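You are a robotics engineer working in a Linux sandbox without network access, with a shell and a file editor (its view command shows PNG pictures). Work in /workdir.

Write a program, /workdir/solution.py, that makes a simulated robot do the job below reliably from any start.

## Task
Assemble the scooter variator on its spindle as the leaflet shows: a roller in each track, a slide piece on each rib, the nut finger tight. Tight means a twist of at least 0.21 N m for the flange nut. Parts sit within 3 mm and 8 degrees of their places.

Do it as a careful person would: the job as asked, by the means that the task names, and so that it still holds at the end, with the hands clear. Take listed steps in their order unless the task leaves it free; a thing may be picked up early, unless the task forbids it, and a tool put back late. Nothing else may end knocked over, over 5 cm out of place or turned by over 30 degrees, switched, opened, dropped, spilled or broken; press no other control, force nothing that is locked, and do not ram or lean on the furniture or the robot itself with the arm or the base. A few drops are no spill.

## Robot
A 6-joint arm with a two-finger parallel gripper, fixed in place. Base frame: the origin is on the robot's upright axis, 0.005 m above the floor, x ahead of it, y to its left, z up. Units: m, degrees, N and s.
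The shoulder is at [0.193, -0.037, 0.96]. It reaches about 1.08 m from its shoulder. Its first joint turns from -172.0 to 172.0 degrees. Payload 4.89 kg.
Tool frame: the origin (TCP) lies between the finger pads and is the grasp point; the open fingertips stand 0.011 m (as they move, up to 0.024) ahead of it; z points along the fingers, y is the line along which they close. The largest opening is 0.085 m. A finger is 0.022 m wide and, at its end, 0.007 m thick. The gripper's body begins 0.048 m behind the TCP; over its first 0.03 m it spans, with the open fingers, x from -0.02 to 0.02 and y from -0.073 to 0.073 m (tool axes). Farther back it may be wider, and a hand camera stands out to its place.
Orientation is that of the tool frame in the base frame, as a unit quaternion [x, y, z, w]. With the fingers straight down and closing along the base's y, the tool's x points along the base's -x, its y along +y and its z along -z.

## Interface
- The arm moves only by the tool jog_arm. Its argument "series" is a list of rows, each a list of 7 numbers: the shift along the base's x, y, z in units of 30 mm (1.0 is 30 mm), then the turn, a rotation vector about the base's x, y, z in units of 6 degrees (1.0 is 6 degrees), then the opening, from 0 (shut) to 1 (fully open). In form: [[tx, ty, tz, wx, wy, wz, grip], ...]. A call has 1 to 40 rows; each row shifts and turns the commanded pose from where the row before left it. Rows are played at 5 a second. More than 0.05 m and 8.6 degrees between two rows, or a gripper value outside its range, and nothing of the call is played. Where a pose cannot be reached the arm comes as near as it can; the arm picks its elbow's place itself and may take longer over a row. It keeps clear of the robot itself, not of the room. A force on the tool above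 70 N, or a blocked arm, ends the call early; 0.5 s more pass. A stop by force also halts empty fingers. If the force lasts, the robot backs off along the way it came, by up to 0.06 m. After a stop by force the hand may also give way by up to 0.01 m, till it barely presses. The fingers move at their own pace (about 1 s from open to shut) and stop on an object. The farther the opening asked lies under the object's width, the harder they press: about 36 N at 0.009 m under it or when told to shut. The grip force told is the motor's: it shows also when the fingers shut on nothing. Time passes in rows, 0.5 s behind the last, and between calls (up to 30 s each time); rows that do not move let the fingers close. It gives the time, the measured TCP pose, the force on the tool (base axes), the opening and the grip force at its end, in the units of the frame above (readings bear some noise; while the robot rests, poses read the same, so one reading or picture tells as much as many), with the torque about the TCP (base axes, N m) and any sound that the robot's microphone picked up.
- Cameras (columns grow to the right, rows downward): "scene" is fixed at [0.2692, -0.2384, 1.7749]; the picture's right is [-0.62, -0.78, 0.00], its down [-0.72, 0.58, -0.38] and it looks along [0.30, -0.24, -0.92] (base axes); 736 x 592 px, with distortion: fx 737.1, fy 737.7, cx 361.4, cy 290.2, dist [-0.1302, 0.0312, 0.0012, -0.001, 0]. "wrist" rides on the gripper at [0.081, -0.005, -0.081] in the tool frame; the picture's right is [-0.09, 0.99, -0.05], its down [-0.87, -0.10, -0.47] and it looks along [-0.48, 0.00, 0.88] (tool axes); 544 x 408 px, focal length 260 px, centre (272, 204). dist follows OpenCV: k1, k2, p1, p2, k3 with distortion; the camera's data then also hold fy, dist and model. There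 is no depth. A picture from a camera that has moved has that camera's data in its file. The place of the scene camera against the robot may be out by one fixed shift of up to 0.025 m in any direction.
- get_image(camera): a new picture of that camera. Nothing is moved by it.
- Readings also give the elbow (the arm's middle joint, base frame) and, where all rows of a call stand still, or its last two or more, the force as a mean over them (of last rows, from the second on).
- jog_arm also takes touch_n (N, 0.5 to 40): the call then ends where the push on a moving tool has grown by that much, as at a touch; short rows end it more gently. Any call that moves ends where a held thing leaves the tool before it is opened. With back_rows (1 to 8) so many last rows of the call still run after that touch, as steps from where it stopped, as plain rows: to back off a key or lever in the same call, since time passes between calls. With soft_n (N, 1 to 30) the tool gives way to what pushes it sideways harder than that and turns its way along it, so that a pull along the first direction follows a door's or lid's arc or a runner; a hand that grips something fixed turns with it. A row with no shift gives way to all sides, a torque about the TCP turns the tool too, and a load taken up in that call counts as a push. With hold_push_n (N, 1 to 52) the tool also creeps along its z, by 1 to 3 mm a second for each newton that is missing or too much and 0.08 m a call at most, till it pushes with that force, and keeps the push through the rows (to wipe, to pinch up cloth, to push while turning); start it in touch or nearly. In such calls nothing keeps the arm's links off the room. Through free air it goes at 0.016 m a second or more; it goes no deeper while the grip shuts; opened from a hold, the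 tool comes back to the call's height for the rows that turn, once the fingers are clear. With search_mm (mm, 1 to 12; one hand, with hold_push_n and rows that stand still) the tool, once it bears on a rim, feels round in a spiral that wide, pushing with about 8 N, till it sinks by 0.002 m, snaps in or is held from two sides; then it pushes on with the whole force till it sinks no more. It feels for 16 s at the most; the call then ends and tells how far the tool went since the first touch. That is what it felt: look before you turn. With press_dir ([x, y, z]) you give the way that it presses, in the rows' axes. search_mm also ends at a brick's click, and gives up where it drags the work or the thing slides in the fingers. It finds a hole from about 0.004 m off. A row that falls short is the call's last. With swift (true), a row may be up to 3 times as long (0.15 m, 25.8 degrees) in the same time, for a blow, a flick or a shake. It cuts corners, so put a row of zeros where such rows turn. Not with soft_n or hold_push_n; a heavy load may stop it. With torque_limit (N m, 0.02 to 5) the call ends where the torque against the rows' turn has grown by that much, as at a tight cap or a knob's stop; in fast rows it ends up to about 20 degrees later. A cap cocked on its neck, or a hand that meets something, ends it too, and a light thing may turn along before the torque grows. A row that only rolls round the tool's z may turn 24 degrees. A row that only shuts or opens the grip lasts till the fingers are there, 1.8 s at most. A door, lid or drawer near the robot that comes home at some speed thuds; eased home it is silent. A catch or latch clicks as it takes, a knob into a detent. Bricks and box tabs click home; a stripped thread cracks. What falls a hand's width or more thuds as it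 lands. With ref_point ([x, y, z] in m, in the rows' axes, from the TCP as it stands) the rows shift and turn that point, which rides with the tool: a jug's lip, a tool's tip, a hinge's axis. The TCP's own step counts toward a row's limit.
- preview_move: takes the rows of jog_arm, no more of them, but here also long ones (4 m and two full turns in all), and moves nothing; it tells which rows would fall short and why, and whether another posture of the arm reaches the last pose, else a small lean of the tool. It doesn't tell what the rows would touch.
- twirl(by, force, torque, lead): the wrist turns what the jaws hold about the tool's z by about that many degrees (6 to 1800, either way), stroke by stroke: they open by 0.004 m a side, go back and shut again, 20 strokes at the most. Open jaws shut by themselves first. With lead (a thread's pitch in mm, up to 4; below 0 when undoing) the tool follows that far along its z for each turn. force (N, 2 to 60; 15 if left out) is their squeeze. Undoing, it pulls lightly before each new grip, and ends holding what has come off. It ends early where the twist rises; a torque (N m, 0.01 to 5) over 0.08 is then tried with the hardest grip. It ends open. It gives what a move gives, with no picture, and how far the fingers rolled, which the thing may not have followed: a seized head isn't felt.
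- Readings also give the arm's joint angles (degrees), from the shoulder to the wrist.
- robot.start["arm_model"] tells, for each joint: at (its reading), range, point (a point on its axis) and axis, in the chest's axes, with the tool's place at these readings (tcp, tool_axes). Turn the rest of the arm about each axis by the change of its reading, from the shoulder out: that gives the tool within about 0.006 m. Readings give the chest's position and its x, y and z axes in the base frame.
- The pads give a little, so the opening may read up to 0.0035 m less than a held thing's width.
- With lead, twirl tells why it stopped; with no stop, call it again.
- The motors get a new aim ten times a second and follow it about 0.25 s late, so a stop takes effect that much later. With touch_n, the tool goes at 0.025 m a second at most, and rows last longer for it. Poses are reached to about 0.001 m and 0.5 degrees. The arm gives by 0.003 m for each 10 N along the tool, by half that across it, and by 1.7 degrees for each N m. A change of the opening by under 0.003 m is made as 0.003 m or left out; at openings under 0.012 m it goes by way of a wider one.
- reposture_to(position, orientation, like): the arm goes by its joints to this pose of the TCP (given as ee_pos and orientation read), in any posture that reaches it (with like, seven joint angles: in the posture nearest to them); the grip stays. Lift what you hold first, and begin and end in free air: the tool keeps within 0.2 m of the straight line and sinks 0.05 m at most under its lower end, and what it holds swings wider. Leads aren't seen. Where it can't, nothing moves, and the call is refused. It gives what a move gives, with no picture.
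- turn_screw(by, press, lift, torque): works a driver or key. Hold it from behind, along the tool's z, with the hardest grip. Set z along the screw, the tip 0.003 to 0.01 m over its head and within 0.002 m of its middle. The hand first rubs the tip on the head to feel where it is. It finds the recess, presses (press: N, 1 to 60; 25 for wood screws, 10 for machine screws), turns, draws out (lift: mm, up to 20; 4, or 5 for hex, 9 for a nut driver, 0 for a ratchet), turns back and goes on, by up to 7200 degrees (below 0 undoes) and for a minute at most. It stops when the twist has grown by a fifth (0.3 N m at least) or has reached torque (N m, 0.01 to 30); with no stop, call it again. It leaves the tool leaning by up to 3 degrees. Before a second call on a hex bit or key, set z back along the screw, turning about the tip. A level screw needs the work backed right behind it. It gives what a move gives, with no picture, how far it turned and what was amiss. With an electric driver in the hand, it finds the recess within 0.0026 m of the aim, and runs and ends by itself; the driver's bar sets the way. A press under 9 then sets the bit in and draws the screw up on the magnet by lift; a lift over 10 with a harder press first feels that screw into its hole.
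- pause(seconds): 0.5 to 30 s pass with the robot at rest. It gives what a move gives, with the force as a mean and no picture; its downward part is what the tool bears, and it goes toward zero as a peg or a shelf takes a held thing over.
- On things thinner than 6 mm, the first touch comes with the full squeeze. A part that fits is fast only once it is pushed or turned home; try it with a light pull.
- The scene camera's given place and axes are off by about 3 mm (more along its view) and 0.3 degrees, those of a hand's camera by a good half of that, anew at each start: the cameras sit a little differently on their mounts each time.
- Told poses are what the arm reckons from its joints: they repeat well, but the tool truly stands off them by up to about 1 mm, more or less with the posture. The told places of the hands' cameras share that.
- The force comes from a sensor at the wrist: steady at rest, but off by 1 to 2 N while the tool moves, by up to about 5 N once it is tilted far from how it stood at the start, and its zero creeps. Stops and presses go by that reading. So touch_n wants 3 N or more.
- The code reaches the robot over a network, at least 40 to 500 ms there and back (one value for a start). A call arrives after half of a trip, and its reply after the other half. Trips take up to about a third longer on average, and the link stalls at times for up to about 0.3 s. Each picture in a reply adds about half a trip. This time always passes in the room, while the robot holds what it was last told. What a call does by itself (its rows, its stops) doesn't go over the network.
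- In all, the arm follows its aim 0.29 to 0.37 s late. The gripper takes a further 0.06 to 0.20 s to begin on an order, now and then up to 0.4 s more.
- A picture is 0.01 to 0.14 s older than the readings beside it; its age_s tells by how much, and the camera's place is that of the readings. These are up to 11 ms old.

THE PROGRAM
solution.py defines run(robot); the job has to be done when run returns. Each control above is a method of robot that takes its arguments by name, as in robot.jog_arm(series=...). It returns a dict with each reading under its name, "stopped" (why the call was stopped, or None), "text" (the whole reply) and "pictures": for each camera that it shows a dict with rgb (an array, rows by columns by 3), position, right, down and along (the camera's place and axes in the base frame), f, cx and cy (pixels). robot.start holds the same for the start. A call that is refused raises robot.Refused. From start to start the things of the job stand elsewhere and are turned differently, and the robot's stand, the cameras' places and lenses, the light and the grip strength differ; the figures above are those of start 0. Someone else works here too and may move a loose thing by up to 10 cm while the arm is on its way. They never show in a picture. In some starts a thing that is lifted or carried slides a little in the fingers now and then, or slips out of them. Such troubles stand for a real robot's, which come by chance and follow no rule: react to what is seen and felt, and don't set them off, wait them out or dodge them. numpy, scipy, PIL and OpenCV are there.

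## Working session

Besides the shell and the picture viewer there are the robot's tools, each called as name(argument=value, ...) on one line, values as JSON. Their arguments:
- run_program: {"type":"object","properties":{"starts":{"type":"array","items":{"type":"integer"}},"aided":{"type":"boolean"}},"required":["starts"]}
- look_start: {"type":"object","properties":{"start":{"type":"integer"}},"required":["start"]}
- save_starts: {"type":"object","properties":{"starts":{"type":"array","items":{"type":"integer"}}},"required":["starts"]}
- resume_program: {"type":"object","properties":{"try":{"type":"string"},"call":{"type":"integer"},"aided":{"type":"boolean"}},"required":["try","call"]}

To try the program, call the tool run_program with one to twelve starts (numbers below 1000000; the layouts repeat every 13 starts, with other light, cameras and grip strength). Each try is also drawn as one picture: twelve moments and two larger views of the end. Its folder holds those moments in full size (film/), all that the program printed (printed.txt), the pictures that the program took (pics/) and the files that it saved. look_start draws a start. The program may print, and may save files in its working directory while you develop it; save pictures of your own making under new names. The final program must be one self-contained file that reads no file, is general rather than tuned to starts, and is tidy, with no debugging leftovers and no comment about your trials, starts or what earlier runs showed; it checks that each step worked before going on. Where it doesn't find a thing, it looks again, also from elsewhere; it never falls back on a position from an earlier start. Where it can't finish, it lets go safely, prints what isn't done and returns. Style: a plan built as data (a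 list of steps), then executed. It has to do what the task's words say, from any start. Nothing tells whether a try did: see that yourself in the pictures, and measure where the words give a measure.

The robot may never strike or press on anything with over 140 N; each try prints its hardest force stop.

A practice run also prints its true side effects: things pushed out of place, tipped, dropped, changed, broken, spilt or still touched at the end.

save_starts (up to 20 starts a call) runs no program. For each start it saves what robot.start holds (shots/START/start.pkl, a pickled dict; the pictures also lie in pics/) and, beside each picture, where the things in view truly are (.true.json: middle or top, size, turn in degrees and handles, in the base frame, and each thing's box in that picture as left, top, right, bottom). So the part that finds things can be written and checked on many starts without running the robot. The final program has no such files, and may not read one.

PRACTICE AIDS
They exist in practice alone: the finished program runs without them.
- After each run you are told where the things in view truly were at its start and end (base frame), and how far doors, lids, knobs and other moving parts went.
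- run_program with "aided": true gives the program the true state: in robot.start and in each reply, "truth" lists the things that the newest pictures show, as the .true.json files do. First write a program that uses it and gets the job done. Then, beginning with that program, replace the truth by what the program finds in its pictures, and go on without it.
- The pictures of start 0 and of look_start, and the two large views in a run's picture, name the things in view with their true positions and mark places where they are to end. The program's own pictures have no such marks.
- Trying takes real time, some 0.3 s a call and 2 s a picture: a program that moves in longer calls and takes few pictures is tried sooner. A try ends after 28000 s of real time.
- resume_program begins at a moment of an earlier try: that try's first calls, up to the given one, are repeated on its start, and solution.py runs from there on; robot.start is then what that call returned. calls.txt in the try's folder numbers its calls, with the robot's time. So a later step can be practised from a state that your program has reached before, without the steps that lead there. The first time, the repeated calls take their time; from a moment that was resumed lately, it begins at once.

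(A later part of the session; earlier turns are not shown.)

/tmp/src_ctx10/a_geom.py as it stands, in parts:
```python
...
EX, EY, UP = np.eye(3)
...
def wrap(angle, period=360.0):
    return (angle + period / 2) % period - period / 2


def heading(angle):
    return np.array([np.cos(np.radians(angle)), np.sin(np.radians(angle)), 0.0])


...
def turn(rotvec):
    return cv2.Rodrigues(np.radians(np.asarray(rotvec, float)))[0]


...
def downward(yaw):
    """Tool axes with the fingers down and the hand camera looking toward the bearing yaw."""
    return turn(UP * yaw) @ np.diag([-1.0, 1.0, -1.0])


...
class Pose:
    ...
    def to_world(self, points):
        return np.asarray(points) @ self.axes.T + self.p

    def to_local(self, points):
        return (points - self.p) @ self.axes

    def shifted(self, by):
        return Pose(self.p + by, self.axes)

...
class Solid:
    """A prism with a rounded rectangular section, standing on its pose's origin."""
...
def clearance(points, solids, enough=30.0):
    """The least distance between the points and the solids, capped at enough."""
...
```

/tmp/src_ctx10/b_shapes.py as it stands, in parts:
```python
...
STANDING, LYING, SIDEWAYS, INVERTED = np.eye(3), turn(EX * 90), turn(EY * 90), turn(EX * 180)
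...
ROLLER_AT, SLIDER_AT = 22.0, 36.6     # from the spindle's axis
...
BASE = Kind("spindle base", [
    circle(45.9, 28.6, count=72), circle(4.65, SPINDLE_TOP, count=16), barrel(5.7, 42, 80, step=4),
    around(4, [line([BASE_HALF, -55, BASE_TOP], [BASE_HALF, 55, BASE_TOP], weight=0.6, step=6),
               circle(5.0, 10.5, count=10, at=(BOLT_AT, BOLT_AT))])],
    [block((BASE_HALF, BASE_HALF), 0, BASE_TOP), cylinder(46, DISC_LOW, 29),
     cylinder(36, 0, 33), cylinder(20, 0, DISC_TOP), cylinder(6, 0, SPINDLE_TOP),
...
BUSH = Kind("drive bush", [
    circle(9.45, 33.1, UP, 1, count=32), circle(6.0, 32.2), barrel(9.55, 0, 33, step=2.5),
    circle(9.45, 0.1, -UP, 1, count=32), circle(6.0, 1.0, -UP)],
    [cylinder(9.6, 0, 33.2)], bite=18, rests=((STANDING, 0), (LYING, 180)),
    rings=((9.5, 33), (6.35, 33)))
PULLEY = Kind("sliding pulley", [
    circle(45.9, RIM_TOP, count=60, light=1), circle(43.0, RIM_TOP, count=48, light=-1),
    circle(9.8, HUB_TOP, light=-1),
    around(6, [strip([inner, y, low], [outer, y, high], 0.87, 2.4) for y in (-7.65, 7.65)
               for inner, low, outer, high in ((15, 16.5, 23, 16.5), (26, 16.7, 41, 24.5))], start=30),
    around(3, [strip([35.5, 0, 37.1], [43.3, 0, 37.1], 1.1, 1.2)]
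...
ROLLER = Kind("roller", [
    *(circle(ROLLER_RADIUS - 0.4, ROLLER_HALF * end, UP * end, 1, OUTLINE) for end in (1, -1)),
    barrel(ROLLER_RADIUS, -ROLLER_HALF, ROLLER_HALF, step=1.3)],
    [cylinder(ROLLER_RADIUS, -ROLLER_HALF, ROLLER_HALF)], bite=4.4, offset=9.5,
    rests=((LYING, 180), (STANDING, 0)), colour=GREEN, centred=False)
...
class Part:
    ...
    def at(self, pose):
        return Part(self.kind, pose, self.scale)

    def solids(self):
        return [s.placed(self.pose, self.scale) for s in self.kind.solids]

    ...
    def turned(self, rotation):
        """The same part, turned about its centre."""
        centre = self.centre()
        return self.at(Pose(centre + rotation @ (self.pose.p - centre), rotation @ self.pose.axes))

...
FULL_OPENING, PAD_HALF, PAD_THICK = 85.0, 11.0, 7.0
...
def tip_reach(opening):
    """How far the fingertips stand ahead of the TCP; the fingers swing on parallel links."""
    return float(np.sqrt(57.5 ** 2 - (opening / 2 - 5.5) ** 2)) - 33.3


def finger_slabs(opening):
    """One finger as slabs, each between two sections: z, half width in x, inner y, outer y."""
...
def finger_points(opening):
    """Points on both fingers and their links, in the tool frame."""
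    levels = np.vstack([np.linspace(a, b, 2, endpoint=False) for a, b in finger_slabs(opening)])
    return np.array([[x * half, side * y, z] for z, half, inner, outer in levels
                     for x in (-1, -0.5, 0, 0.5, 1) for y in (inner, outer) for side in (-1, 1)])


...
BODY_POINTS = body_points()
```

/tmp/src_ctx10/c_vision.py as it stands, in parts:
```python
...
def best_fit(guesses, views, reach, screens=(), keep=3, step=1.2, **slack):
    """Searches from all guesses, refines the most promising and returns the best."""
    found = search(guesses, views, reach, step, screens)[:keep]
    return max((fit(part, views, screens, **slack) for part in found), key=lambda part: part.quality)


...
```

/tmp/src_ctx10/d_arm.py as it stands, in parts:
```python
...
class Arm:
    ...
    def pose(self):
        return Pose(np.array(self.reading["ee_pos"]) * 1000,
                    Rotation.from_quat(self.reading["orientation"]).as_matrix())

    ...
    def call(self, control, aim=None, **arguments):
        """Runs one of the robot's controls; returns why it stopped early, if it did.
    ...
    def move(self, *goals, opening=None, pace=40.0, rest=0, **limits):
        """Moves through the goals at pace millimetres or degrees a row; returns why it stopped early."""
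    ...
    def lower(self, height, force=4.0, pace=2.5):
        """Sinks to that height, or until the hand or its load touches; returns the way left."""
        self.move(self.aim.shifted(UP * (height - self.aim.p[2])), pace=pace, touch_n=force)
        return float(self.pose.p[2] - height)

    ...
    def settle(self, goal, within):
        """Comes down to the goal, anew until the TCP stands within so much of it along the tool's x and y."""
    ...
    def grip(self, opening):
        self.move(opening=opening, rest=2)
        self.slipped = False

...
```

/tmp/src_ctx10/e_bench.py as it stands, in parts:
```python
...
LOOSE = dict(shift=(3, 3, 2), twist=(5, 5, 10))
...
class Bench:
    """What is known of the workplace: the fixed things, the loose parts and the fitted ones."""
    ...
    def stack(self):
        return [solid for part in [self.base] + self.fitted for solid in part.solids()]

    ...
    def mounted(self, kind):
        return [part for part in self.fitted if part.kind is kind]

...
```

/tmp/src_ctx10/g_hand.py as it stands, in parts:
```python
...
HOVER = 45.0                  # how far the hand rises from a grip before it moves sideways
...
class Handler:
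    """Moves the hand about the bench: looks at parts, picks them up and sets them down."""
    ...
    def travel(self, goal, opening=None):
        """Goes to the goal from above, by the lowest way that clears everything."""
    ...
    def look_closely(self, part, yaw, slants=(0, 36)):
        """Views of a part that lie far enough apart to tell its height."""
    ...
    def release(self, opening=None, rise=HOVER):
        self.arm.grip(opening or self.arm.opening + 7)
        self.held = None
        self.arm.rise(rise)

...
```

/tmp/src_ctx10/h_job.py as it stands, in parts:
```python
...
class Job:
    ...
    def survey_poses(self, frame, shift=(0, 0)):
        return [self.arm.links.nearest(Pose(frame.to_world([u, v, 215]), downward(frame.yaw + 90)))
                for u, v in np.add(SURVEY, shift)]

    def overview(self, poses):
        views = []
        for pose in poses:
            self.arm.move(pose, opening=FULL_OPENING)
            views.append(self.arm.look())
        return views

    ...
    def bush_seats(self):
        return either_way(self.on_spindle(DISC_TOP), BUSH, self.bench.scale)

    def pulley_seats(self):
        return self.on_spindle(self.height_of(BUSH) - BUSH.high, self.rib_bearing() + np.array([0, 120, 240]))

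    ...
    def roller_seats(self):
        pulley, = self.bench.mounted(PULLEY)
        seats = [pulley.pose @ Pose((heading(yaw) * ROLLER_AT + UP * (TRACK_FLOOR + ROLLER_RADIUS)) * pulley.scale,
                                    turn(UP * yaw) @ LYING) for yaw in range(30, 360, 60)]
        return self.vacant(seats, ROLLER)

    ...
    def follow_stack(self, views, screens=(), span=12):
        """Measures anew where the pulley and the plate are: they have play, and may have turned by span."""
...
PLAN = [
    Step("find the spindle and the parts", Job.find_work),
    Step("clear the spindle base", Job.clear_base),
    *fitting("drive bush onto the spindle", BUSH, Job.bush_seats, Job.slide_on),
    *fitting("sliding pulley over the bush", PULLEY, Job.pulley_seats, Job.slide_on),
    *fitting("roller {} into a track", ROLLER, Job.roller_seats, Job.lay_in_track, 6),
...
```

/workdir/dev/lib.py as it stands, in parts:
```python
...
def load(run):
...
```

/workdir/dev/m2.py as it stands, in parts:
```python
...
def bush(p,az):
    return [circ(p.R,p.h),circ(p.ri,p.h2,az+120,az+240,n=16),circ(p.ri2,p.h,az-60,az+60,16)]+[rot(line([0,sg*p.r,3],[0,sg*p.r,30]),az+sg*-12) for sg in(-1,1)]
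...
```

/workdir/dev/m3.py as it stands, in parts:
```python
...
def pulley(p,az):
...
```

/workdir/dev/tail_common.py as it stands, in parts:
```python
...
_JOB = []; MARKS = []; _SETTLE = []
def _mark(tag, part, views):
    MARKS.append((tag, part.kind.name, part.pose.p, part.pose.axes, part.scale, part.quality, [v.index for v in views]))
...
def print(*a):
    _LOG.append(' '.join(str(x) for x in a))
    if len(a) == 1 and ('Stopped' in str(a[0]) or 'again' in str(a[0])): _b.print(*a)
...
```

View /workdir/v/a.png

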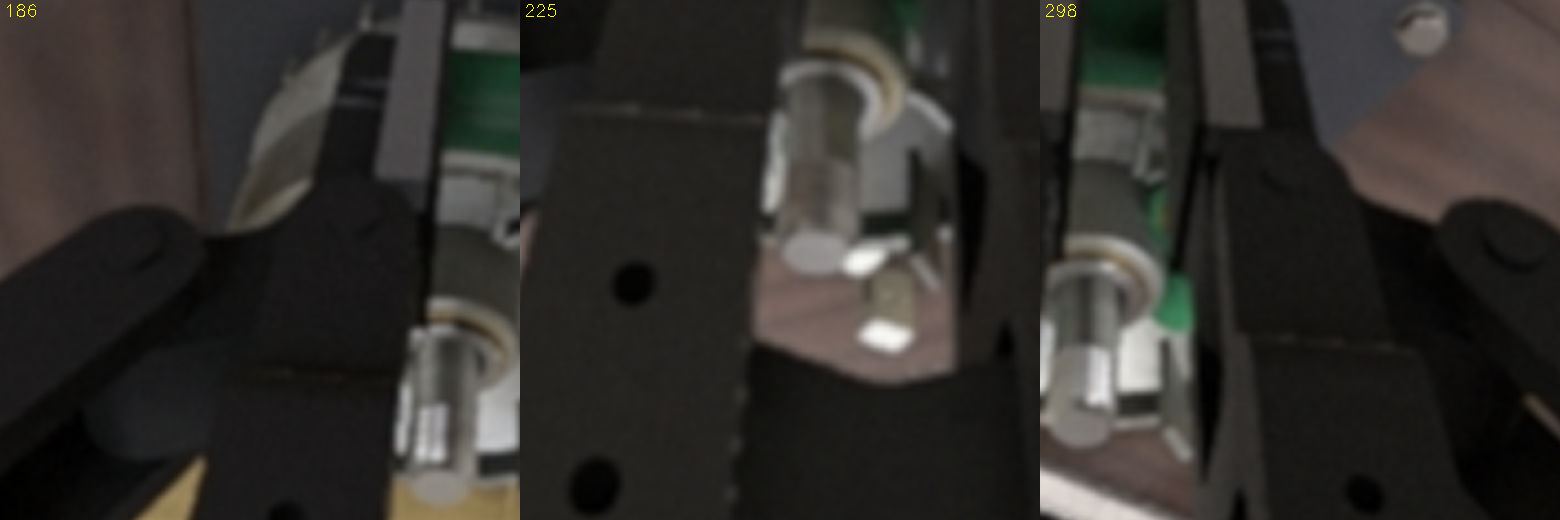

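```bash
cd /workdir && cat > solution.py <<'EOF'
import numpy as np
from scipy.spatial.transform import Rotation
def run(robot):
    s = robot.start
    print({k: s.get(k) for k in ('clock', 'ee_pos', 'orientation', 'opening', 'ft_force', 'stopped')})
    r = robot.get_image(camera='wrist')
    for t in r.get('truth', []):
        if np.hypot(t['middle'][0] - 0.692, t['middle'][1] + 0.44) < 0.08 if 'middle' in t else False: print(t)
    r = robot.get_image(camera='scene')
    for t in r.get('truth', []):
        if np.hypot(t['middle'][0] - 0.692, t['middle'][1] + 0.44) < 0.08 if 'middle' in t else False: print(t)
EOF
```

```text
(no output)
```

resume_program(try="041_start143", call=229, aided=true)

```text
start 143: the program ran to its end; ended at 518 s after 2 calls; force stops 0; side effects: va roller2 is still touched; picture: runs/043_start143/film.png
truly, at the start (base frame, m): steel drive bush middle [0.586, -0.378, 0.752], turned -45.0 degrees; sliding pulley middle [0.801, -0.302, 0.754], turned -142.0 degrees; green roller middle [0.571, -0.734, 0.743], turned 92.0 degrees; green roller middle [0.581, -0.429, 0.741], turned 68.0 degrees; green roller middle [0.639, -0.581, 0.743], turned -100.0 degrees; green roller middle [0.735, -0.324, 0.743], turned 19.0 degrees; green roller middle [0.464, -0.704, 0.743], turned 125.0 degrees; green roller middle [0.693, -0.295, 0.743], turned -176.0 degrees; gold ramp plate middle [0.845, -0.398, 0.742], turned -64.0 degrees; white slide piece middle [0.737, -0.534, 0.743], turned 177.0 degrees; white slide piece middle [0.662, -0.313, 0.743], turned 65.0 degrees; white slide piece middle [0.648, -0.28, 0.743], turned -17.0 degrees; black thrust washer middle [0.513, -0.529, 0.748], turned -158.0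 degrees; flange nut middle [0.519, -0.37, 0.741], turned -50.0 degrees
truly, at the end (base frame, m): steel drive bush middle [0.693, -0.441, 0.79], turned -46.0 degrees; sliding pulley middle [0.693, -0.441, 0.793], turned -143.0 degrees; green roller middle [0.571, -0.734, 0.743], turned 92.0 degrees; green roller middle [0.581, -0.429, 0.741], turned 68.0 degrees; green roller middle [0.697, -0.475, 0.804], turned 98.0 degrees; green roller middle [0.69, -0.42, 0.793], turned -84.0 degrees; gold ramp plate middle [0.845, -0.398, 0.742], turned -64.0 degrees; white slide piece middle [0.737, -0.534, 0.743], turned 177.0 degrees; white slide piece middle [0.662, -0.313, 0.743], turned 65.0 degrees; white slide piece middle [0.648, -0.28, 0.743], turned -17.0 degrees; black thrust washer middle [0.513, -0.529, 0.748], turned -158.0 degrees; flange nut middle [0.519, -0.37, 0.741], turned -50.0 degrees; scooter variator leaflet middle [0.844, -0.647, 0.875], turned -142.0 degrees
{'clock': 516.6, 'ee_pos': [0.6982, -0.4837, 0.8333], 'orientation': [0.748, -0.663, -0.001, 0.002], 'opening': 0.0124, 'ft_force': [0.5, 0.0, 0.6], 'stopped': None}
```

```bash
cd /workdir && cat > solution.py <<'EOF'
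import numpy as np
def run(robot):
    s = robot.start
    print({k: s.get(k) for k in ('clock', 'ee_pos', 'opening', 'ft_force', 'wrist_torque', 'stopped')})
    out = np.array([np.cos(np.radians(-83)), np.sin(np.radians(-83)), 0]); side = np.cross([0, 0, 1], out)
    p0 = np.array(s['ee_pos'])
    def go(d, n=1, **k):
        r = robot.jog_arm(series=[[*(np.array(d) / 30 / n), 0, 0, 0, 0]] * n, **k)
        return r
    r = s
    for a in (0, 0.6, -0.6, 1.2, -1.2, 1.8, -1.8, 2.4, -2.4):
        r = go((p0 - r['ee_pos']) * 1000 + side * a + [0, 0, 3], 2)
        q = (np.array(r['ee_pos']) - p0) * 1000
        r = go([0, 0, -11], 5, touch_n=3)
        d = (np.array(r['ee_pos']) - p0) * 1000
        f, t = np.array(r['ft_force']), np.array(r['wrist_torque'])
        print(a, 'from %.1f %.1f' % (q @ out, q @ side), 'at %.1f %.1f %.1f' % (d @ out, d @ side, d[2]), 'F %.1f %.1f %.1f' % (f @ out, f @ side, f[2]), 'T %.3f %.3f' % (t @ out, t @ side), (r['stopped'] or '')[:60], r['opening'])
        r = go([0, 0, 0.7])
    r = robot.get_image(camera='wrist')
    print(str(r.get('truth'))[:700])
EOF
```

```text
(no output)
```

resume_program(try="041_start143", call=229, aided=true)

```text
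start 143: the program ran to its end; ended at 561 s after 28 calls; force stops 0; side effects: va sheave is still touched; picture: runs/044_start143/film.png
truly, at the start (base frame, m): steel drive bush middle [0.586, -0.378, 0.752], turned -45.0 degrees; sliding pulley middle [0.801, -0.302, 0.754], turned -142.0 degrees; green roller middle [0.571, -0.734, 0.743], turned 92.0 degrees; green roller middle [0.581, -0.429, 0.741], turned 68.0 degrees; green roller middle [0.639, -0.581, 0.743], turned -100.0 degrees; green roller middle [0.735, -0.324, 0.743], turned 19.0 degrees; green roller middle [0.464, -0.704, 0.743], turned 125.0 degrees; green roller middle [0.693, -0.295, 0.743], turned -176.0 degrees; gold ramp plate middle [0.845, -0.398, 0.742], turned -64.0 degrees; white slide piece middle [0.737, -0.534, 0.743], turned 177.0 degrees; white slide piece middle [0.662, -0.313, 0.743], turned 65.0 degrees; white slide piece middle [0.648, -0.28, 0.743], turned -17.0 degrees; black thrust washer middle [0.513, -0.529, 0.748], turned -158.0 degrees; flange nut middle [0.519, -0.37, 0.741], turned -50.0 degrees
truly, at the end (base frame, m): sliding pulley middle [0.693, -0.441, 0.793], turned -142.0 degrees; green roller middle [0.571, -0.734, 0.743], turned 92.0 degrees; green roller middle [0.581, -0.429, 0.741], turned 68.0 degrees; green roller middle [0.675, -0.456, 0.793], turned -142.0 degrees; green roller middle [0.689, -0.42, 0.794], turned 31.0 degrees; gold ramp plate middle [0.845, -0.398, 0.742], turned -64.0 degrees; white slide piece middle [0.737, -0.534, 0.743], turned 177.0 degrees; white slide piece middle [0.662, -0.313, 0.743], turned 65.0 degrees; white slide piece middle [0.648, -0.28, 0.743], turned -17.0 degrees; black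 thrust washer middle [0.513, -0.529, 0.748], turned -158.0 degrees; flange nut middle [0.519, -0.37, 0.741], turned -50.0 degrees; scooter variator leaflet middle [0.844, -0.647, 0.875], turned -142.0 degrees
{'clock': 516.6, 'ee_pos': [0.6982, -0.4837, 0.8333], 'opening': 0.0124, 'ft_force': [0.5, 0.0, 0.6], 'wrist_torque': [0.0, 0.08, -0.01], 'stopped': None}
0 from 0.1 -0.2 at -0.4 -0.1 -4.3 F -0.8 1.0 1.8 T -0.090 -0.080 stopped in row 5: the force on the tool changed by as much a 0.0124
0.6 from 0.8 0.8 at 0.3 0.7 -3.9 F -0.8 0.8 1.8 T -0.079 -0.071 stopped in row 5: the force on the tool changed by as much a 0.0124
-0.6 from -0.1 -0.5 at -0.4 -0.5 -4.4 F -0.7 0.5 1.5 T -0.098 -0.059 stopped in row 5: the force on the tool changed by as much a 0.0124
1.2 from 0.6 1.3 at 0.3 1.1 -0.8 F -0.2 0.4 1.4 T -0.057 0.027 stopped in row 4: the force on the tool changed by as much a 0.0124
-1.2 from 0.1 -0.9 at -0.1 -0.8 -4.3 F -0.5 0.3 1.5 T -0.048 0.016 stopped in row 5: the force on the tool changed by as much a 0.0124
1.8 from 0.2 1.7 at -0.0 1.6 -7.4 F -0.0 0.5 2.2 T -0.080 -0.081  0.0
-1.8 from 0.2 -2.5 at 0.3 -2.3 -6.9 F -0.3 0.7 1.5 T -0.134 -0.104  0.0
2.4 from 0.3 2.5 at 0.5 2.7 -7.7 F -0.7 0.4 1.0 T -0.048 -0.065 stopped in row 5: the force on the tool changed by as much a 0.0
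-2.4 from 0.4 -1.9 at 0.0 -2.1 -6.8 F -0.2 -0.3 2.3 T 0.019 -0.093  0.0
[{'name': 'sliding pulley', 'centre': [0.693, -0.441, 0.793], 'size': [0.092, 0.092, 0.038], 'yaw': -142.0, 'tilt': 0, 'foot_top_z': [0.773, 0.812]}, {'name': 'green roller', 'centre': [0.571, -0.734, 0.743], 'size': [0.015, 0.012, 0.015], 'yaw': 92.0, 'tilt': 0, 'foot_top_z': [0.735, 0.75]}, {'name': 'green roller', 'centre': [0.581, -0.429, 0.741], 'size': [0.015, 0.012, 0.015], 'yaw': 68.0, 'tilt': 90, 'foot_top_z': [0.735, 0.748]}, {'name': 'green roller', 'centre': [0.675, -0.456, 0.793], 'size': [0.015, 0.012, 0.015], 'yaw': -142.0, 'tilt': 62, 'foot_top_z': [0.782, 0.803]}, {'name': 'green roller', 'centre': [0.689, -0.42, 0.794], 'size': [0.015, 0.012, 0.015], 'yaw': 31.0, 'tilt': 10
```

```bash
cd /workdir && cat > solution.py <<'EOF'
import numpy as np
def run(robot):
    s = robot.start
    out = np.array([np.cos(np.radians(-83)), np.sin(np.radians(-83)), 0]); side = np.cross([0, 0, 1], out)
    d = (np.array(s['ee_pos']) - [0.6982, -0.4837, 0.8333]) * 1000
    print('at %.1f %.1f %.1f' % (d @ out, d @ side, d[2]), {k: s.get(k) for k in ('clock', 'opening', 'ft_force', 'stopped')})
    r = robot.get_image(camera='wrist')
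    for t in r.get('truth', []):
        if np.hypot(t['centre'][0] - 0.692, t['centre'][1] + 0.44) < 0.06: print(list(t.values()))
EOF
```

```text
(no output)
```

resume_program(try="041_start143", call=237, aided=true)

```text
start 143: the program ran to its end; ended at 530 s after 1 calls; force stops 0; side effects: va roller2 is still touched; picture: runs/045_start143/film.png
truly, at the start (base frame, m): steel drive bush middle [0.586, -0.378, 0.752], turned -45.0 degrees; sliding pulley middle [0.801, -0.302, 0.754], turned -142.0 degrees; green roller middle [0.571, -0.734, 0.743], turned 92.0 degrees; green roller middle [0.581, -0.429, 0.741], turned 68.0 degrees; green roller middle [0.639, -0.581, 0.743], turned -100.0 degrees; green roller middle [0.735, -0.324, 0.743], turned 19.0 degrees; green roller middle [0.464, -0.704, 0.743], turned 125.0 degrees; green roller middle [0.693, -0.295, 0.743], turned -176.0 degrees; gold ramp plate middle [0.845, -0.398, 0.742], turned -64.0 degrees; white slide piece middle [0.737, -0.534, 0.743], turned 177.0 degrees; white slide piece middle [0.662, -0.313, 0.743], turned 65.0 degrees; white slide piece middle [0.648, -0.28, 0.743], turned -17.0 degrees; black thrust washer middle [0.513, -0.529, 0.748], turned -158.0 degrees; flange nut middle [0.519, -0.37, 0.741], turned -50.0 degrees
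truly, at the end (base frame, m): steel drive bush middle [0.692, -0.441, 0.79], turned -49.0 degrees; sliding pulley middle [0.692, -0.441, 0.793], turned -146.0 degrees; green roller middle [0.571, -0.734, 0.743], turned 92.0 degrees; green roller middle [0.581, -0.429, 0.741], turned 68.0 degrees; green roller middle [0.695, -0.475, 0.8], turned 98.0 degrees; green roller middle [0.691, -0.42, 0.793], turned -87.0 degrees; gold ramp plate middle [0.845, -0.398, 0.742], turned -64.0 degrees; white slide piece middle [0.737, -0.534, 0.743], turned 177.0 degrees; white slide piece middle [0.662, -0.313, 0.743], turned 65.0 degrees; white slide piece middle [0.648, -0.28, 0.743], turned -17.0 degrees; black thrust washer middle [0.513, -0.529, 0.748], turned -158.0 degrees; flange nut middle [0.519, -0.37, 0.741], turned -50.0 degrees; scooter variator leaflet middle [0.844, -0.647, 0.875], turned -142.0 degrees
at 0.1 -1.9 -4.5 {'clock': 528.9, 'opening': 0.0124, 'ft_force': [0.5, 1.0, 1.7], 'stopped': "stopped in row 5: the force on the tool changed by as much as was asked; the commanded pose now lies on the row's line, as far along as the tool got"}
['steel drive bush', [0.692, -0.441, 0.79], [0.019, 0.019, 0.034], -49.0, 0, [0.774, 0.807]]
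['sliding pulley', [0.692, -0.441, 0.793], [0.092, 0.092, 0.038], -146.0, 1, [0.773, 0.813]]
['green roller', [0.695, -0.475, 0.8], [0.015, 0.012, 0.015], 98.0, 1, [0.792, 0.808]]
['green roller', [0.691, -0.42, 0.793], [0.015, 0.012, 0.015], -87.0, 106, [0.784, 0.802]]
```

resume_program(try="041_start143", call=243, aided=true)

```text
start 143: the program ran to its end; ended at 539 s after 1 calls; force stops 0; side effects: the hand isn't clear of va roller2; picture: runs/046_start143/film.png
truly, at the start (base frame, m): steel drive bush middle [0.586, -0.378, 0.752], turned -45.0 degrees; sliding pulley middle [0.801, -0.302, 0.754], turned -142.0 degrees; green roller middle [0.571, -0.734, 0.743], turned 92.0 degrees; green roller middle [0.581, -0.429, 0.741], turned 68.0 degrees; green roller middle [0.639, -0.581, 0.743], turned -100.0 degrees; green roller middle [0.735, -0.324, 0.743], turned 19.0 degrees; green roller middle [0.464, -0.704, 0.743], turned 125.0 degrees; green roller middle [0.693, -0.295, 0.743], turned -176.0 degrees; gold ramp plate middle [0.845, -0.398, 0.742], turned -64.0 degrees; white slide piece middle [0.737, -0.534, 0.743], turned 177.0 degrees; white slide piece middle [0.662, -0.313, 0.743], turned 65.0 degrees; white slide piece middle [0.648, -0.28, 0.743], turned -17.0 degrees; black thrust washer middle [0.513, -0.529, 0.748], turned -158.0 degrees; flange nut middle [0.519, -0.37, 0.741], turned -50.0 degrees
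truly, at the end (base frame, m): sliding pulley middle [0.693, -0.441, 0.793], turned -136.0 degrees; green roller middle [0.571, -0.734, 0.743], turned 92.0 degrees; green roller middle [0.581, -0.429, 0.741], turned 68.0 degrees; green roller middle [0.678, -0.455, 0.793], turned -143.0 degrees; green roller middle [0.683, -0.407, 0.806], turned -2.0 degrees; gold ramp plate middle [0.845, -0.398, 0.742], turned -64.0 degrees; white slide piece middle [0.737, -0.534, 0.743], turned 177.0 degrees; white slide piece middle [0.662, -0.313, 0.743], turned 65.0 degrees; white slide piece middle [0.648, -0.28, 0.743], turned -17.0 degrees; black thrust washer middle [0.513, -0.529, 0.748], turned -158.0 degrees; flange nut middle [0.519, -0.37, 0.741], turned -50.0 degrees; scooter variator leaflet middle [0.844, -0.647, 0.875], turned -142.0 degrees
at 0.6 0.9 -3.9 {'clock': 538.0, 'opening': 0.0124, 'ft_force': [0.6, 0.8, 2.0], 'stopped': "stopped in row 4: the force on the tool changed by as much as was asked; the commanded pose now lies on the row's line, as far along as the tool got"}
['steel drive bush', [0.693, -0.441, 0.79], [0.019, 0.019, 0.034], -45.0, 0, [0.773, 0.807]]
['sliding pulley', [0.693, -0.441, 0.793], [0.092, 0.092, 0.038], -142.0, 0, [0.773, 0.812]]
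['green roller', [0.698, -0.475, 0.8], [0.015, 0.012, 0.015], 98.0, 1, [0.793, 0.808]]
['green roller', [0.69, -0.42, 0.793], [0.015, 0.012, 0.015], -83.0, 105, [0.783, 0.802]]
```

```bash
cd /workdir && cat > dev/slips.py <<'EOF'
import glob, re, collections, sys
picks = collections.Counter(); lost = collections.defaultdict(list); slid = collections.defaultdict(list)
n = 0
for f in sorted(glob.glob('/workdir/runs/*/log.txt')):
    run = int(f.split('/')[3][:3])
    if run not in map(int, sys.argv[1:]): continue
    n += 1; kind = None
    for l in open(f):
        m = re.match(r'pick (.*) final (\w+)', l)
        if m: kind = m.group(1) + ('' if m.group(2) == 'True' else ' (aside)'); picks[kind] += 1
        if l.startswith('LOST'): lost[kind].append(f.split('/')[3][9:])
        if 'SLID' in l: slid[kind].append(float(re.findall(r'\[(.*?)\]', l)[0].split()[2]))
print(n, 'runs')
for k in sorted(picks): print(k, picks[k], 'lost', len(lost[k]), 'slid', sorted(slid[k]))
EOF
python3 dev/slips.py 17 18 25 28 38 39 40 42; for f in runs/0{25,28,38,39,40}_start*/log.txt; do awk '/^pick roller final True/{r=1;s=""} /^pick/&&!/roller final True/{r=0} r&&/bears, left/{s=s" "$3} r&&/confirm/{print s; r=0}' $f; done > /tmp/lefts.txt; wc -l /tmp/lefts.txt; awk 'NF>1' /tmp/lefts.txt | tr '\n' '|'; python3 -c "
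import numpy as np
a=[float(l.split()[-1]) for l in open('/tmp/lefts.txt') if l.split()]
print(np.percentile(a,[0,1,5,25,50,75,95,99,100]))"
```

```text
73 runs
drive bush 73 lost 2 slid []
drive bush (aside) 2 lost 0 slid []
flange nut 65 lost 3 slid [-1.6]
flange nut (aside) 5 lost 0 slid []
ramp plate 66 lost 2 slid [0.1]
ramp plate (aside) 21 lost 0 slid []
roller 458 lost 20 slid [1.45, 1.71, 1.81, 2.54]
roller (aside) 37 lost 0 slid []
slide piece 208 lost 8 slid [1.54, 1.7, 1.81, 2.27, 2.86]
slide piece (aside) 40 lost 0 slid []
sliding pulley 74 lost 2 slid [-0.94, -0.33, 2.72, 3.33, 4.2, 5.28, 6.82]
thrust washer 65 lost 4 slid [1.31]
thrust washer (aside) 1 lost 0 slid []
320 /tmp/lefts.txt
 3.58 3.88 1.18| 1.97 2.27 2.47 2.27| 4.76 2.06 4.86 2.66| 2.00 1.30| 2.39 2.29 4.79 2.09| 1.74 1.44| 2.98 2.88 2.78 3.18| 2.65 2.05 4.95 1.95| 1.76 1.66| 2.25 5.25 2.15| 1.85 1.75 4.45 1.15| 3.24 3.64 0.24| 1.85 1.05| 5.06 1.06| 3.46 4.56 3.96 3.96 3.56 0.46| 4.06 4.16 1.06| 3.91 2.01| 2.37 2.27 5.27 2.17| 1.71 1.81 4.71 1.71| 2.53 5.63 2.53| 2.84 6.64 3.04|[-2.09   -1.1305 -0.611   0.12    0.65    1.0425  1.62    2.4806  3.18  ]
```

save_starts(starts=[143])

```text
shots/143: start.pkl, pics/000_scene.true.json, pics/000_wrist.true.json
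```

```bash
cd /workdir && sed -n 60,154p src/a_geom.py && grep -n "^def \|^class \|    def " src/c_vision.py && for f in runs/0{25,28,38,39,40}_start*/log.txt; do awk '/^pick roller final True/{r=1;s=""} /^pick/&&!/roller final True/{r=0} r&&/before/{gsub(/[][]/," "); hz=$(NF-2)} r&&/in hand/{sl=/SLID/; gsub(/[][]/," "); dz=$6} r&&/bears, left/{s=$3} r&&/confirm/{gsub(/[][]/," "); if (s!="") print hz, dz, sl, s, FILENAME; r=0}' $f; done > /tmp/lefts2.txt; python3 -c "
import numpy as np
L=[l.split() for l in open('/tmp/lefts2.txt')]
a=np.array([l[:4] for l in L],float); f=np.array([l[4] for l in L])
print(a.mean(0),a.std(0)); print(a[a[:,2]>0])
X=np.c_[a[:,:2],np.ones(len(a))]; c=np.linalg.lstsq(X,a[:,3],rcond=None)[0]; r=a[:,3]-X@c; print(c,r.std())
print('within run',np.concatenate([a[f==k,3]-a[f==k,3].mean() for k in set(f)]).std(), np.concatenate([r[f==k]-r[f==k].mean() for k in set(f)]).std())
print(a[a[:,3]>1.7]); print(a[a[:,3]<-0.8])"
```

```text
def turn(rotvec):
    return cv2.Rodrigues(np.radians(np.asarray(rotvec, float)))[0]


def rotvec_of(matrix):
    return Rotation.from_matrix(matrix).as_rotvec(degrees=True)


def swing(a, b):
    """The shortest rotation that takes direction a to direction b."""
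    return turn(unit(np.cross(a, b)) * angle_between(a, b))


def downward(yaw):
    """Tool axes with the fingers down and the hand camera looking toward the bearing yaw."""
    return turn(UP * yaw) @ np.diag([-1.0, 1.0, -1.0])


def lean_and_yaw(axes):
    """Splits tool axes so that axes = turn(lean) @ downward(yaw)."""
    lean = swing(-UP, axes[:, 2])
    return rotvec_of(lean), bearing(-lean.T @ axes[:, 0])


class Pose:
    def __init__(self, p, axes=None):
        self.p = np.array(p, float)
        self.axes = np.eye(3) if axes is None else axes

    def __matmul__(self, other):
        return Pose(self.to_world(other.p), self.axes @ other.axes)

    def inverse(self):
        return Pose(-self.p @ self.axes, self.axes.T)

    def to_world(self, points):
        return np.asarray(points) @ self.axes.T + self.p

    def to_local(self, points):
        return (points - self.p) @ self.axes

    def shifted(self, by):
        return Pose(self.p + by, self.axes)

    @property
    def yaw(self):
        return bearing(self.axes[:, 0])

    @property
    def tilt(self):
        return angle_between(self.axes[:, 2], UP)


@dataclass
class Solid:
    """A prism with a rounded rectangular section, standing on its pose's origin."""
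    pose: Pose
    height: float
    radius: float = 0.0
    half: tuple = (0.0, 0.0)
    bore: float = -np.inf

    def placed(self, pose, scale):
        return Solid(pose @ Pose(self.pose.p * scale, self.pose.axes), self.height * scale,
                     self.radius * scale, (self.half[0] * scale, self.half[1] * scale), self.bore * scale)

    def rims(self):
        """Points round its lower and upper rim."""
        section = COMPASS * self.radius + np.sign(COMPASS) * [*self.half, 0]
        return self.pose.to_world(np.vstack([section, section + UP * self.height]))

    def distance(self, points):
        """Signed distance of points from the solid."""
        def outside(a, b):
            return np.hypot(np.maximum(a, 0), np.maximum(b, 0)) + np.minimum(np.maximum(a, b), 0)

        q = self.pose.to_local(points)
        section = outside(abs(q[..., 0]) - self.half[0], abs(q[..., 1]) - self.half[1])
        return outside(np.maximum(section - self.radius, self.bore - section),
                       abs(q[..., 2] - self.height / 2) - self.height / 2)


def cylinder(radius, low, high, at=(0, 0), bore=-np.inf):
    return Solid(Pose([at[0], at[1], low]), high - low, radius, bore=bore)


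def clearance(points, solids, enough=30.0):
    """The least distance between the points and the solids, capped at enough."""
    centre = points.mean(0)
    spread = np.linalg.norm(points - centre, axis=1).max()
    least = enough
    for solid in solids:
        if solid.distance(centre) - spread < least:
            least = min(least, solid.distance(points).min())
    return float(least)
9:def sample(image, pixels, how=cv2.INTER_LINEAR):
14:class View:
17:    def __init__(self, picture, tool=None, mount=None, opening=FULL_OPENING):
30:    def camera(self):
33:    def _mask_fingers(self, opening):
39:    def free_beside(self, corners):
43:    def project(self, points):
56:    def shows(self, points):
60:    def window(self, pixels, margin, colour):
71:    def colours(self, points):
75:def camera_pose(picture):
80:def hidden(points, eye, solids):
93:def visible_edges(part, view, screens=()):
111:def edge_field(gx, gy):
118:def search(guesses, views, reach, step, screens=()):
145:def match_edges(part, view, span, screens):
174:def rate(part, views, screens=()):
184:def fit(guess, views, screens=(), shift=(5, 5, 0.7), twist=(0.01, 0.01, 10), growth=1e-5,
218:def best_fit(guesses, views, reach, screens=(), keep=3, step=1.2, **slack):
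224:def peaks(score, spacing, count):
234:def ring_mean(image, inner, outer):
242:def find_base(view, middle):
262:def sight_base(views, middle):
267:def locate_base(views, rough):
276:def calibrate(mount, base, views, all_round):
288:def face_leaflet(base, view):
290:    def whiteness(pose):
[2.7334125e+01 6.4762500e-01 1.2500000e-02 5.8775000e-01] [0.37260382 0.41038928 0.11110243 0.7279839 ]
[[27.27  1.45  1.    0.65]
 [27.01  1.71  1.    1.95]
 [26.93  2.54  1.    0.85]
 [26.89  1.81  1.    2.53]]
[  0.71846083   0.15446423 -19.15078305] 0.6758270359307845
within run 0.5842973344111712 0.5367784849586215
[[ 2.759e+01  1.070e+00  0.000e+00  2.270e+00]
 [ 2.774e+01  1.300e+00  0.000e+00  2.660e+00]
 [ 2.734e+01  9.200e-01  0.000e+00  2.090e+00]
 [ 2.687e+01  1.000e-01  0.000e+00  3.180e+00]
 [ 2.701e+01  1.710e+00  1.000e+00  1.950e+00]
 [ 2.771e+01 -7.000e-02  0.000e+00  2.150e+00]
 [ 2.772e+01  1.000e-02  0.000e+00  2.010e+00]
 [ 2.775e+01  7.800e-01  0.000e+00  2.170e+00]
 [ 2.764e+01  5.600e-01  0.000e+00  1.710e+00]
 [ 2.689e+01  1.810e+00  1.000e+00  2.530e+00]
 [ 2.766e+01  7.400e-01  0.000e+00  3.040e+00]]
[[26.82  0.67  0.   -1.04]
 [26.6   0.9   0.   -1.14]
 [26.82  0.4   0.   -1.83]
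 [27.17  0.59  0.   -1.03]
 [26.55  0.63  0.   -1.49]
 [27.21  0.67  0.   -1.09]
 [27.57  0.05  0.   -2.09]
 [26.98 -0.09  0.   -1.09]]
```

```bash
cd /workdir && cat > dev/mkresume.py <<'EOF'
"""mkresume.py START DEVRUN : writes dev/tail_state.py with what a resumed experiment needs."""
import sys, pickle, numpy as np
s = pickle.load(open(f'/workdir/shots/{sys.argv[1]}/start.pkl', 'rb'))
d = pickle.load(open(f'/workdir/runs/{sys.argv[2]}/views.pkl', 'rb'))
keep = {k: s[k] for k in ('arm_model', 'chest position', 'ee_pos', 'orientation', 'opening', 'clock')}
keep['pictures'] = {'wrist': {k: np.asarray(v).tolist() for k, v in s['pictures']['wrist'].items() if k != 'rgb'}}
L = lambda t: [np.asarray(x).tolist() for x in t]
open('/workdir/dev/tail_state.py', 'w').write(f'''
_START = {keep!r}
_BASE = {L(d['base'])!r}
_MOUNT = {L(d['mount'])!r}
def _resume(robot):
    class R:
        start = _START
        def __getattr__(self, k): return getattr(robot, k)
    job = Job(R(), Counter(step.arguments[0] for step in PLAN if step.action is Job.fit_part)); _JOB.append(job)
    arm = job.arm; arm.mount = Pose(_MOUNT[0], np.array(_MOUNT[1]))
    arm.call('jog_arm', series=[[0, 0, 1, 0, 0, 0, 1]] * 2)
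    base = Part(BASE, Pose(_BASE[0], np.array(_BASE[1])), _BASE[2]); job.spindle = base.pose
    views = job.overview(job.survey_poses(base.pose))
    b = job.bench = Bench(base, views); job.hand = Handler(arm, b)
    b.fitted.append(Part(BUSH, job.bush_seats()[0], b.scale))
    b.fitted.append(Part(PULLEY, job.pulley_seats()[0], b.scale))
    job.follow_stack(views, span=60)
    return job, views
''')
EOF
python3 dev/mkresume.py 143 042_start143 && cat build.sh && cat > dev/tail_exp.py <<'EOF'
def _see(job, tag):
    """All six tracks: how each roller lies, in its track's frame."""
    b = job.bench; pulley, = b.mounted(PULLEY)
    views = job.hand.look_closely(pulley, job.arm.links.facing(job.arm.aim), (25, 0))
    job.follow_stack(views, span=30)
    out = []
    for seat in job.roller_seats():
        part = Part(ROLLER, seat, b.scale)
        guesses = [part] + [part.at(part.pose.shifted(UP * 2)).turned(turn(by)) for by in [part.pose.axes[:, 0] * by for by in (-90, -50, -35, 35, 50)] + [UP * 90]]
        seen = best_fit(guesses, views, 3, b.stack(), keep=5, **LOOSE)
        fr = Pose(pulley.pose.p, turn(UP * seat.yaw)); a = seen.pose.axes[:, 2] @ fr.axes; a = a * np.sign(a[2])
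        out.append(seen)
        if abs(a[1]) < 0.97 or seen.quality < 0.5: _b.print(tag, views[0].index, 'track %.0f' % seat.yaw, 'q %.2f' % seen.quality, fr.to_local(seen.pose.p), a)
    _mark(tag, pulley, views)
    return out
def _hub(job):
    arm, (part,) = job.arm, job.bench.mounted(PULLEY)
    width, facing = 2 * part.solids()[-1].radius, arm.links.facing(Pose(part.pose.p, downward(0)))
    hub = part.solids()[-1]; axes = downward(facing)
    hold = hub.pose.to_world(UP * (hub.height - 4 + tip_reach(width)))
    job.hand.travel(Pose(hold + UP * HOVER, axes), width + 9)
    arm.settle(Pose(hold + UP * 7, axes), (0.6, 0.2))
    _b.print('hub left', arm.lower(hold[2]))
    return width
def _run(robot):
    job, views = _resume(robot); arm = job.arm
    _see(job, 'start')
    w = _hub(job); arm.grip(0); arm.move(arm.aim.shifted(UP))
    arm.call('jog_arm', series=[[0, 0, 0, 0, 0, s, 0] for s in (3, 0, -3, -3, 0, 3) * 5])
    arm.move(arm.aim.shifted(-UP)); job.hand.release(w + 9)
    _see(job, 'twisted')
    w = _hub(job)
    for _ in range(2):
        arm.grip(0); arm.move(arm.aim.shifted(UP * 4)); arm.grip(w + 6); arm.move(arm.aim.shifted(-UP * 4), pace=2, touch_n=4)
    job.hand.release(w + 9)
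    _see(job, 'jolted')
EOF
./build.sh dev/tail_state.py dev/tail_exp.py
```

```text
#!/bin/bash
cd /workdir
if [ "$1" = final ]; then cat src/*.py | grep -v '#DBG' > solution.py; else cat src/*.py dev/tail_common.py "$@" > solution.py; fi
python -c "import solution" && wc -l solution.py
2308 solution.py
```

resume_program(try="041_start143", call=391, aided=true)

```text
start 143: the program ran to its end; ended at 932 s after 53 calls; force stops 1, the hardest at 91 N; side effects: none; picture: runs/048_start143/film.png
truly, at the start (base frame, m): steel drive bush middle [0.586, -0.378, 0.752], turned -45.0 degrees; sliding pulley middle [0.801, -0.302, 0.754], turned -142.0 degrees; green roller middle [0.571, -0.734, 0.743], turned 92.0 degrees; green roller middle [0.581, -0.429, 0.741], turned 68.0 degrees; green roller middle [0.639, -0.581, 0.743], turned -100.0 degrees; green roller middle [0.735, -0.324, 0.743], turned 19.0 degrees; green roller middle [0.464, -0.704, 0.743], turned 125.0 degrees; green roller middle [0.693, -0.295, 0.743], turned -176.0 degrees; gold ramp plate middle [0.845, -0.398, 0.742], turned -64.0 degrees; white slide piece middle [0.737, -0.534, 0.743], turned 177.0 degrees; white slide piece middle [0.662, -0.313, 0.743], turned 65.0 degrees; white slide piece middle [0.648, -0.28, 0.743], turned -17.0 degrees; black thrust washer middle [0.513, -0.529, 0.748], turned -158.0 degrees; flange nut middle [0.519, -0.37, 0.741], turned -50.0 degrees
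truly, at the end (base frame, m): steel drive bush middle [0.692, -0.441, 0.79], turned -59.0 degrees; sliding pulley middle [0.693, -0.441, 0.793], turned -150.0 degrees; green roller middle [0.673, -0.431, 0.793], turned -30.0 degrees; green roller middle [0.434, -0.629, 0.743], turned -55.0 degrees; green roller middle [0.693, -0.464, 0.793], turned 90.0 degrees; green roller middle [0.711, -0.431, 0.794], turned 6.0 degrees; green roller middle [0.674, -0.453, 0.794], turned -78.0 degrees; green roller middle [0.801, -0.333, 0.743], turned 47.0 degrees; gold ramp plate middle [0.845, -0.398, 0.742], turned -64.0 degrees; white slide piece middle [0.737, -0.534, 0.743], turned 177.0 degrees; white slide piece middle [0.662, -0.313, 0.743], turned 65.0 degrees; white slide piece middle [0.648, -0.28, 0.743], turned -17.0 degrees; black thrust washer middle [0.513, -0.529, 0.748], turned -158.0 degrees; scooter variator leaflet middle [0.844, -0.647, 0.875], turned -142.0 degrees
start 6 track -150 q 0.75 [21.15  0.29 19.55] [-0.   -0.67  0.74]
start 6 track -30 q 0.05 [20.    0.34 18.43] [ 0.02 -1.    0.  ]
start 6 track 30 q 0.71 [21.36 -0.16 20.67] [0.03 0.79 0.61]
start 6 track 90 q 0.09 [19.35 -2.19 20.43] [-0.01 -0.82  0.58]
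hub left 2.495842462410792
twisted 8 track -147 q 0.78 [21.13  0.09 19.52] [ 0.01 -0.65  0.76]
twisted 8 track -27 q 0.08 [20.83  2.94 20.04] [-0.01 -0.64  0.77]
twisted 8 track 33 q 0.72 [21.56 -0.12 19.88] [-0.04  0.7   0.72]
twisted 8 track 93 q 0.09 [19.4  -2.2  20.38] [-0.   -0.82  0.58]
hub left 2.296129928655887
jolted 10 track -150 q 0.74 [21.62  0.16 19.54] [-0.01 -0.66  0.75]
jolted 10 track -30 q 0.08 [20.73  3.02 20.02] [-0.01 -0.64  0.77]
jolted 10 track 30 q 0.70 [21.6 -0.  20.1] [-0.01  0.67  0.74]
jolted 10 track 90 q 0.09 [19.47 -2.25 20.37] [-0.02 -0.82  0.58]
```

```bash
cd /workdir && head -20 runs/048_start143/log.txt | cut -c1-220; head -8 runs/048_start143/calls.txt; grep -n -A6 "^391 " runs/048_start143/calls.txt; ls runs/048_start143/film
```

```text
     pulley [-0.69 -0.23] -5.8 q 0.48
     pulley [-0.63 -0.14] -6.0 q 0.65
     pulley [0.35 0.52] -3.6 q 0.64
     pulley [0.38 0.3 ] -6.3 q 0.64
real 66 s, cpu 7 s
1 1.3 s jog_arm
2 1.7 s get_image
3 2.5 s get_image
4 11.7 s jog_arm
5 15.2 s jog_arm
6 15.6 s get_image
7 17.7 s jog_arm
8 18.1 s get_image
391:391 827.9 s jog_arm
392-392 829.4 s jog_arm
393-393 834.2 s jog_arm
394-394 834.7 s get_image
395-395 837.6 s jog_arm
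396-396 838.1 s get_image
397-397 841.2 s jog_arm
00_536s.png
01_566s.png
02_596s.png
03_627s.png
04_662s.png
05_701s.png
06_746s.png
07_786s.png
08_828s.png
09_872s.png
10_918s.png
11_932s.png
```

```bash
cd /workdir && for f in runs/0{17,18,25,28,38,39,40,42}_start*/log.txt; do awk '/^pick/{k=$2} /^LOST/&&k=="roller"{gsub(/[][]/," "); printf "%.0f/%.0f ", sqrt($(NF-2)^2+$(NF-1)^2), $NF}' $f; done; echo; cat > dev/t_poke.py <<'EOF'
import sys; sys.path.insert(0, '/workdir')
from solution import *
import builtins; print = builtins.print
pul = Part(PULLEY, Pose([0, 0, 0], turn(-UP * 30)), 1.0)
base = Part(BASE, Pose([0, 0, -38]), 1.0); bush = Part(BUSH, Pose([0, 0, 0]), 1.0)
others = [Part(ROLLER, Pose(heading(y) * ROLLER_AT + UP * 18.2, turn(UP * y) @ LYING), 1.0) for y in range(60, 360, 60)]
firm = pul.solids() + base.solids() + bush.solids(); soft = [s for p in others for s in p.solids()]
walls = [Solid(Pose([0,0,0], turn(UP * a)) @ Pose([33.5, y, 20.6], turn(-EY * 27.5)) @ Pose([0, 0, -5]), 5, 0, (9.5, 0.87)) for a in range(0, 360, 60) for y in (-7.65, 7.65)]
def dense(opening):
    levels = np.vstack([np.linspace(a, b, 7, endpoint=False) for a, b in finger_slabs(opening)])
    return np.array([[x * half, side * y, z] for z, half, inner, outer in levels for x in np.linspace(-1, 1, 11) for y in np.linspace(inner, outer, 4) for side in (-1, 1)])
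for t in (1, -1):
    res = []
    for opening in (64,):
        pts = dense(opening); co = finger_points(opening)
        for yaw, tilt, lean, dx in itertools.product(range(0, 360, 10), (-35, -25, -15, 15, 25, 35, 45), (-10, 0, 10, 20), (-2, 0, 2)):
            if abs(wrap(yaw, 180)) > 50: continue
            axes = turn(EX * lean * t) @ downward(yaw) @ turn(EY * tilt)
            corner = [np.copysign(PAD_HALF, -axes[2, 0]), np.copysign(opening / 2, axes[1, 1] * t), tip_reach(opening)]
            tool = Pose([21.4 + dx, 7.3 * t, 18.5] - axes @ corner, axes)
            w = tool.to_world(pts)
            res.append((round(clearance(w, firm, 5), 1), round(clearance(w, soft, 5), 1), round(clearance(w, walls, 5), 1), round(clearance(tool.to_world(co), firm + soft, 5), 1), round(clearance(tool.to_world(BODY_POINTS), firm, 30)), yaw, tilt, lean, dx))
    res.sort(key=lambda r: -min(r[0], r[1] + 1, r[2]))
    print('raised end toward', 'free side' if t > 0 else 'rib side'); [print('  ', r) for r in res[:10]]
    print('   no lean:'); [print('  ', r) for r in [r for r in res if r[7] == 0][:4]]
EOF
python3 dev/t_poke.py
```

```text
91/79 292/80 50/125 45/125 44/113 270/80 110/81 198/81 122/79 167/79 109/85 43/90 90/95 117/81 74/105 290/81 115/80 181/90 118/81 309/79 
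raised end toward free side
   (2.5, 3.3, 3.2, 2.5, 30, 150, 25, 0, -2)
   (2.5, 4.4, 3.2, 2.5, 30, 150, 25, 10, -2)
   (2.5, 3.3, 3.2, 2.5, 30, 330, -25, 0, -2)
   (2.5, 4.4, 3.2, 2.5, 30, 330, -25, 10, -2)
   (2.4, 1.6, 4.4, 2.5, 30, 150, 35, 0, -2)
   (2.4, 4.3, 3.7, 2.4, 30, 150, 35, 10, 0)
   (2.4, 1.6, 4.4, 2.5, 30, 330, -35, 0, -2)
   (2.4, 4.3, 3.7, 2.4, 30, 330, -35, 10, 0)
   (2.3, 2.1, 3.7, 2.5, 30, 160, 35, 0, 0)
   (2.3, 2.1, 3.7, 2.5, 30, 340, -35, 0, 0)
   no lean:
   (2.5, 3.3, 3.2, 2.5, 30, 150, 25, 0, -2)
   (2.5, 3.3, 3.2, 2.5, 30, 330, -25, 0, -2)
   (2.4, 1.6, 4.4, 2.5, 30, 150, 35, 0, -2)
   (2.4, 1.6, 4.4, 2.5, 30, 330, -35, 0, -2)
raised end toward rib side
   (2.3, 4.4, 3.2, 2.5, 30, 30, -25, 10, -2)
   (2.3, 4.4, 3.2, 2.5, 30, 210, 25, 10, -2)
   (2.2, 3.1, 4.7, 2.2, 30, 30, -35, 10, -2)
   (2.2, 3.1, 4.7, 2.2, 30, 210, 35, 10, -2)
   (1.7, 2.6, 3.7, 2.1, 30, 210, 45, 10, 0)
   (1.4, 4.3, 3.7, 1.8, 30, 30, -35, 10, 0)
   (1.4, 4.3, 3.7, 1.8, 30, 210, 35, 10, 0)
   (1.2, 1.4, 4.7, 1.1, 30, 30, 45, 10, -2)
   (1.1, 3.5, 3.9, 1.6, 30, 20, -35, 10, 0)
   (1.1, 3.4, 3.2, 1.5, 30, 20, -25, 10, -2)
   no lean:
   (0.6, 5.0, 1.6, 0.7, 30, 40, -15, 0, -2)
   (0.6, 5.0, 1.6, 0.7, 30, 220, 15, 0, -2)
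   (0.5, -0.1, 4.6, 0.5, 30, 200, 45, 0, -2)
   (0.5, -0.1, 4.2, 0.5, 30, 210, 45, 0, -2)
```

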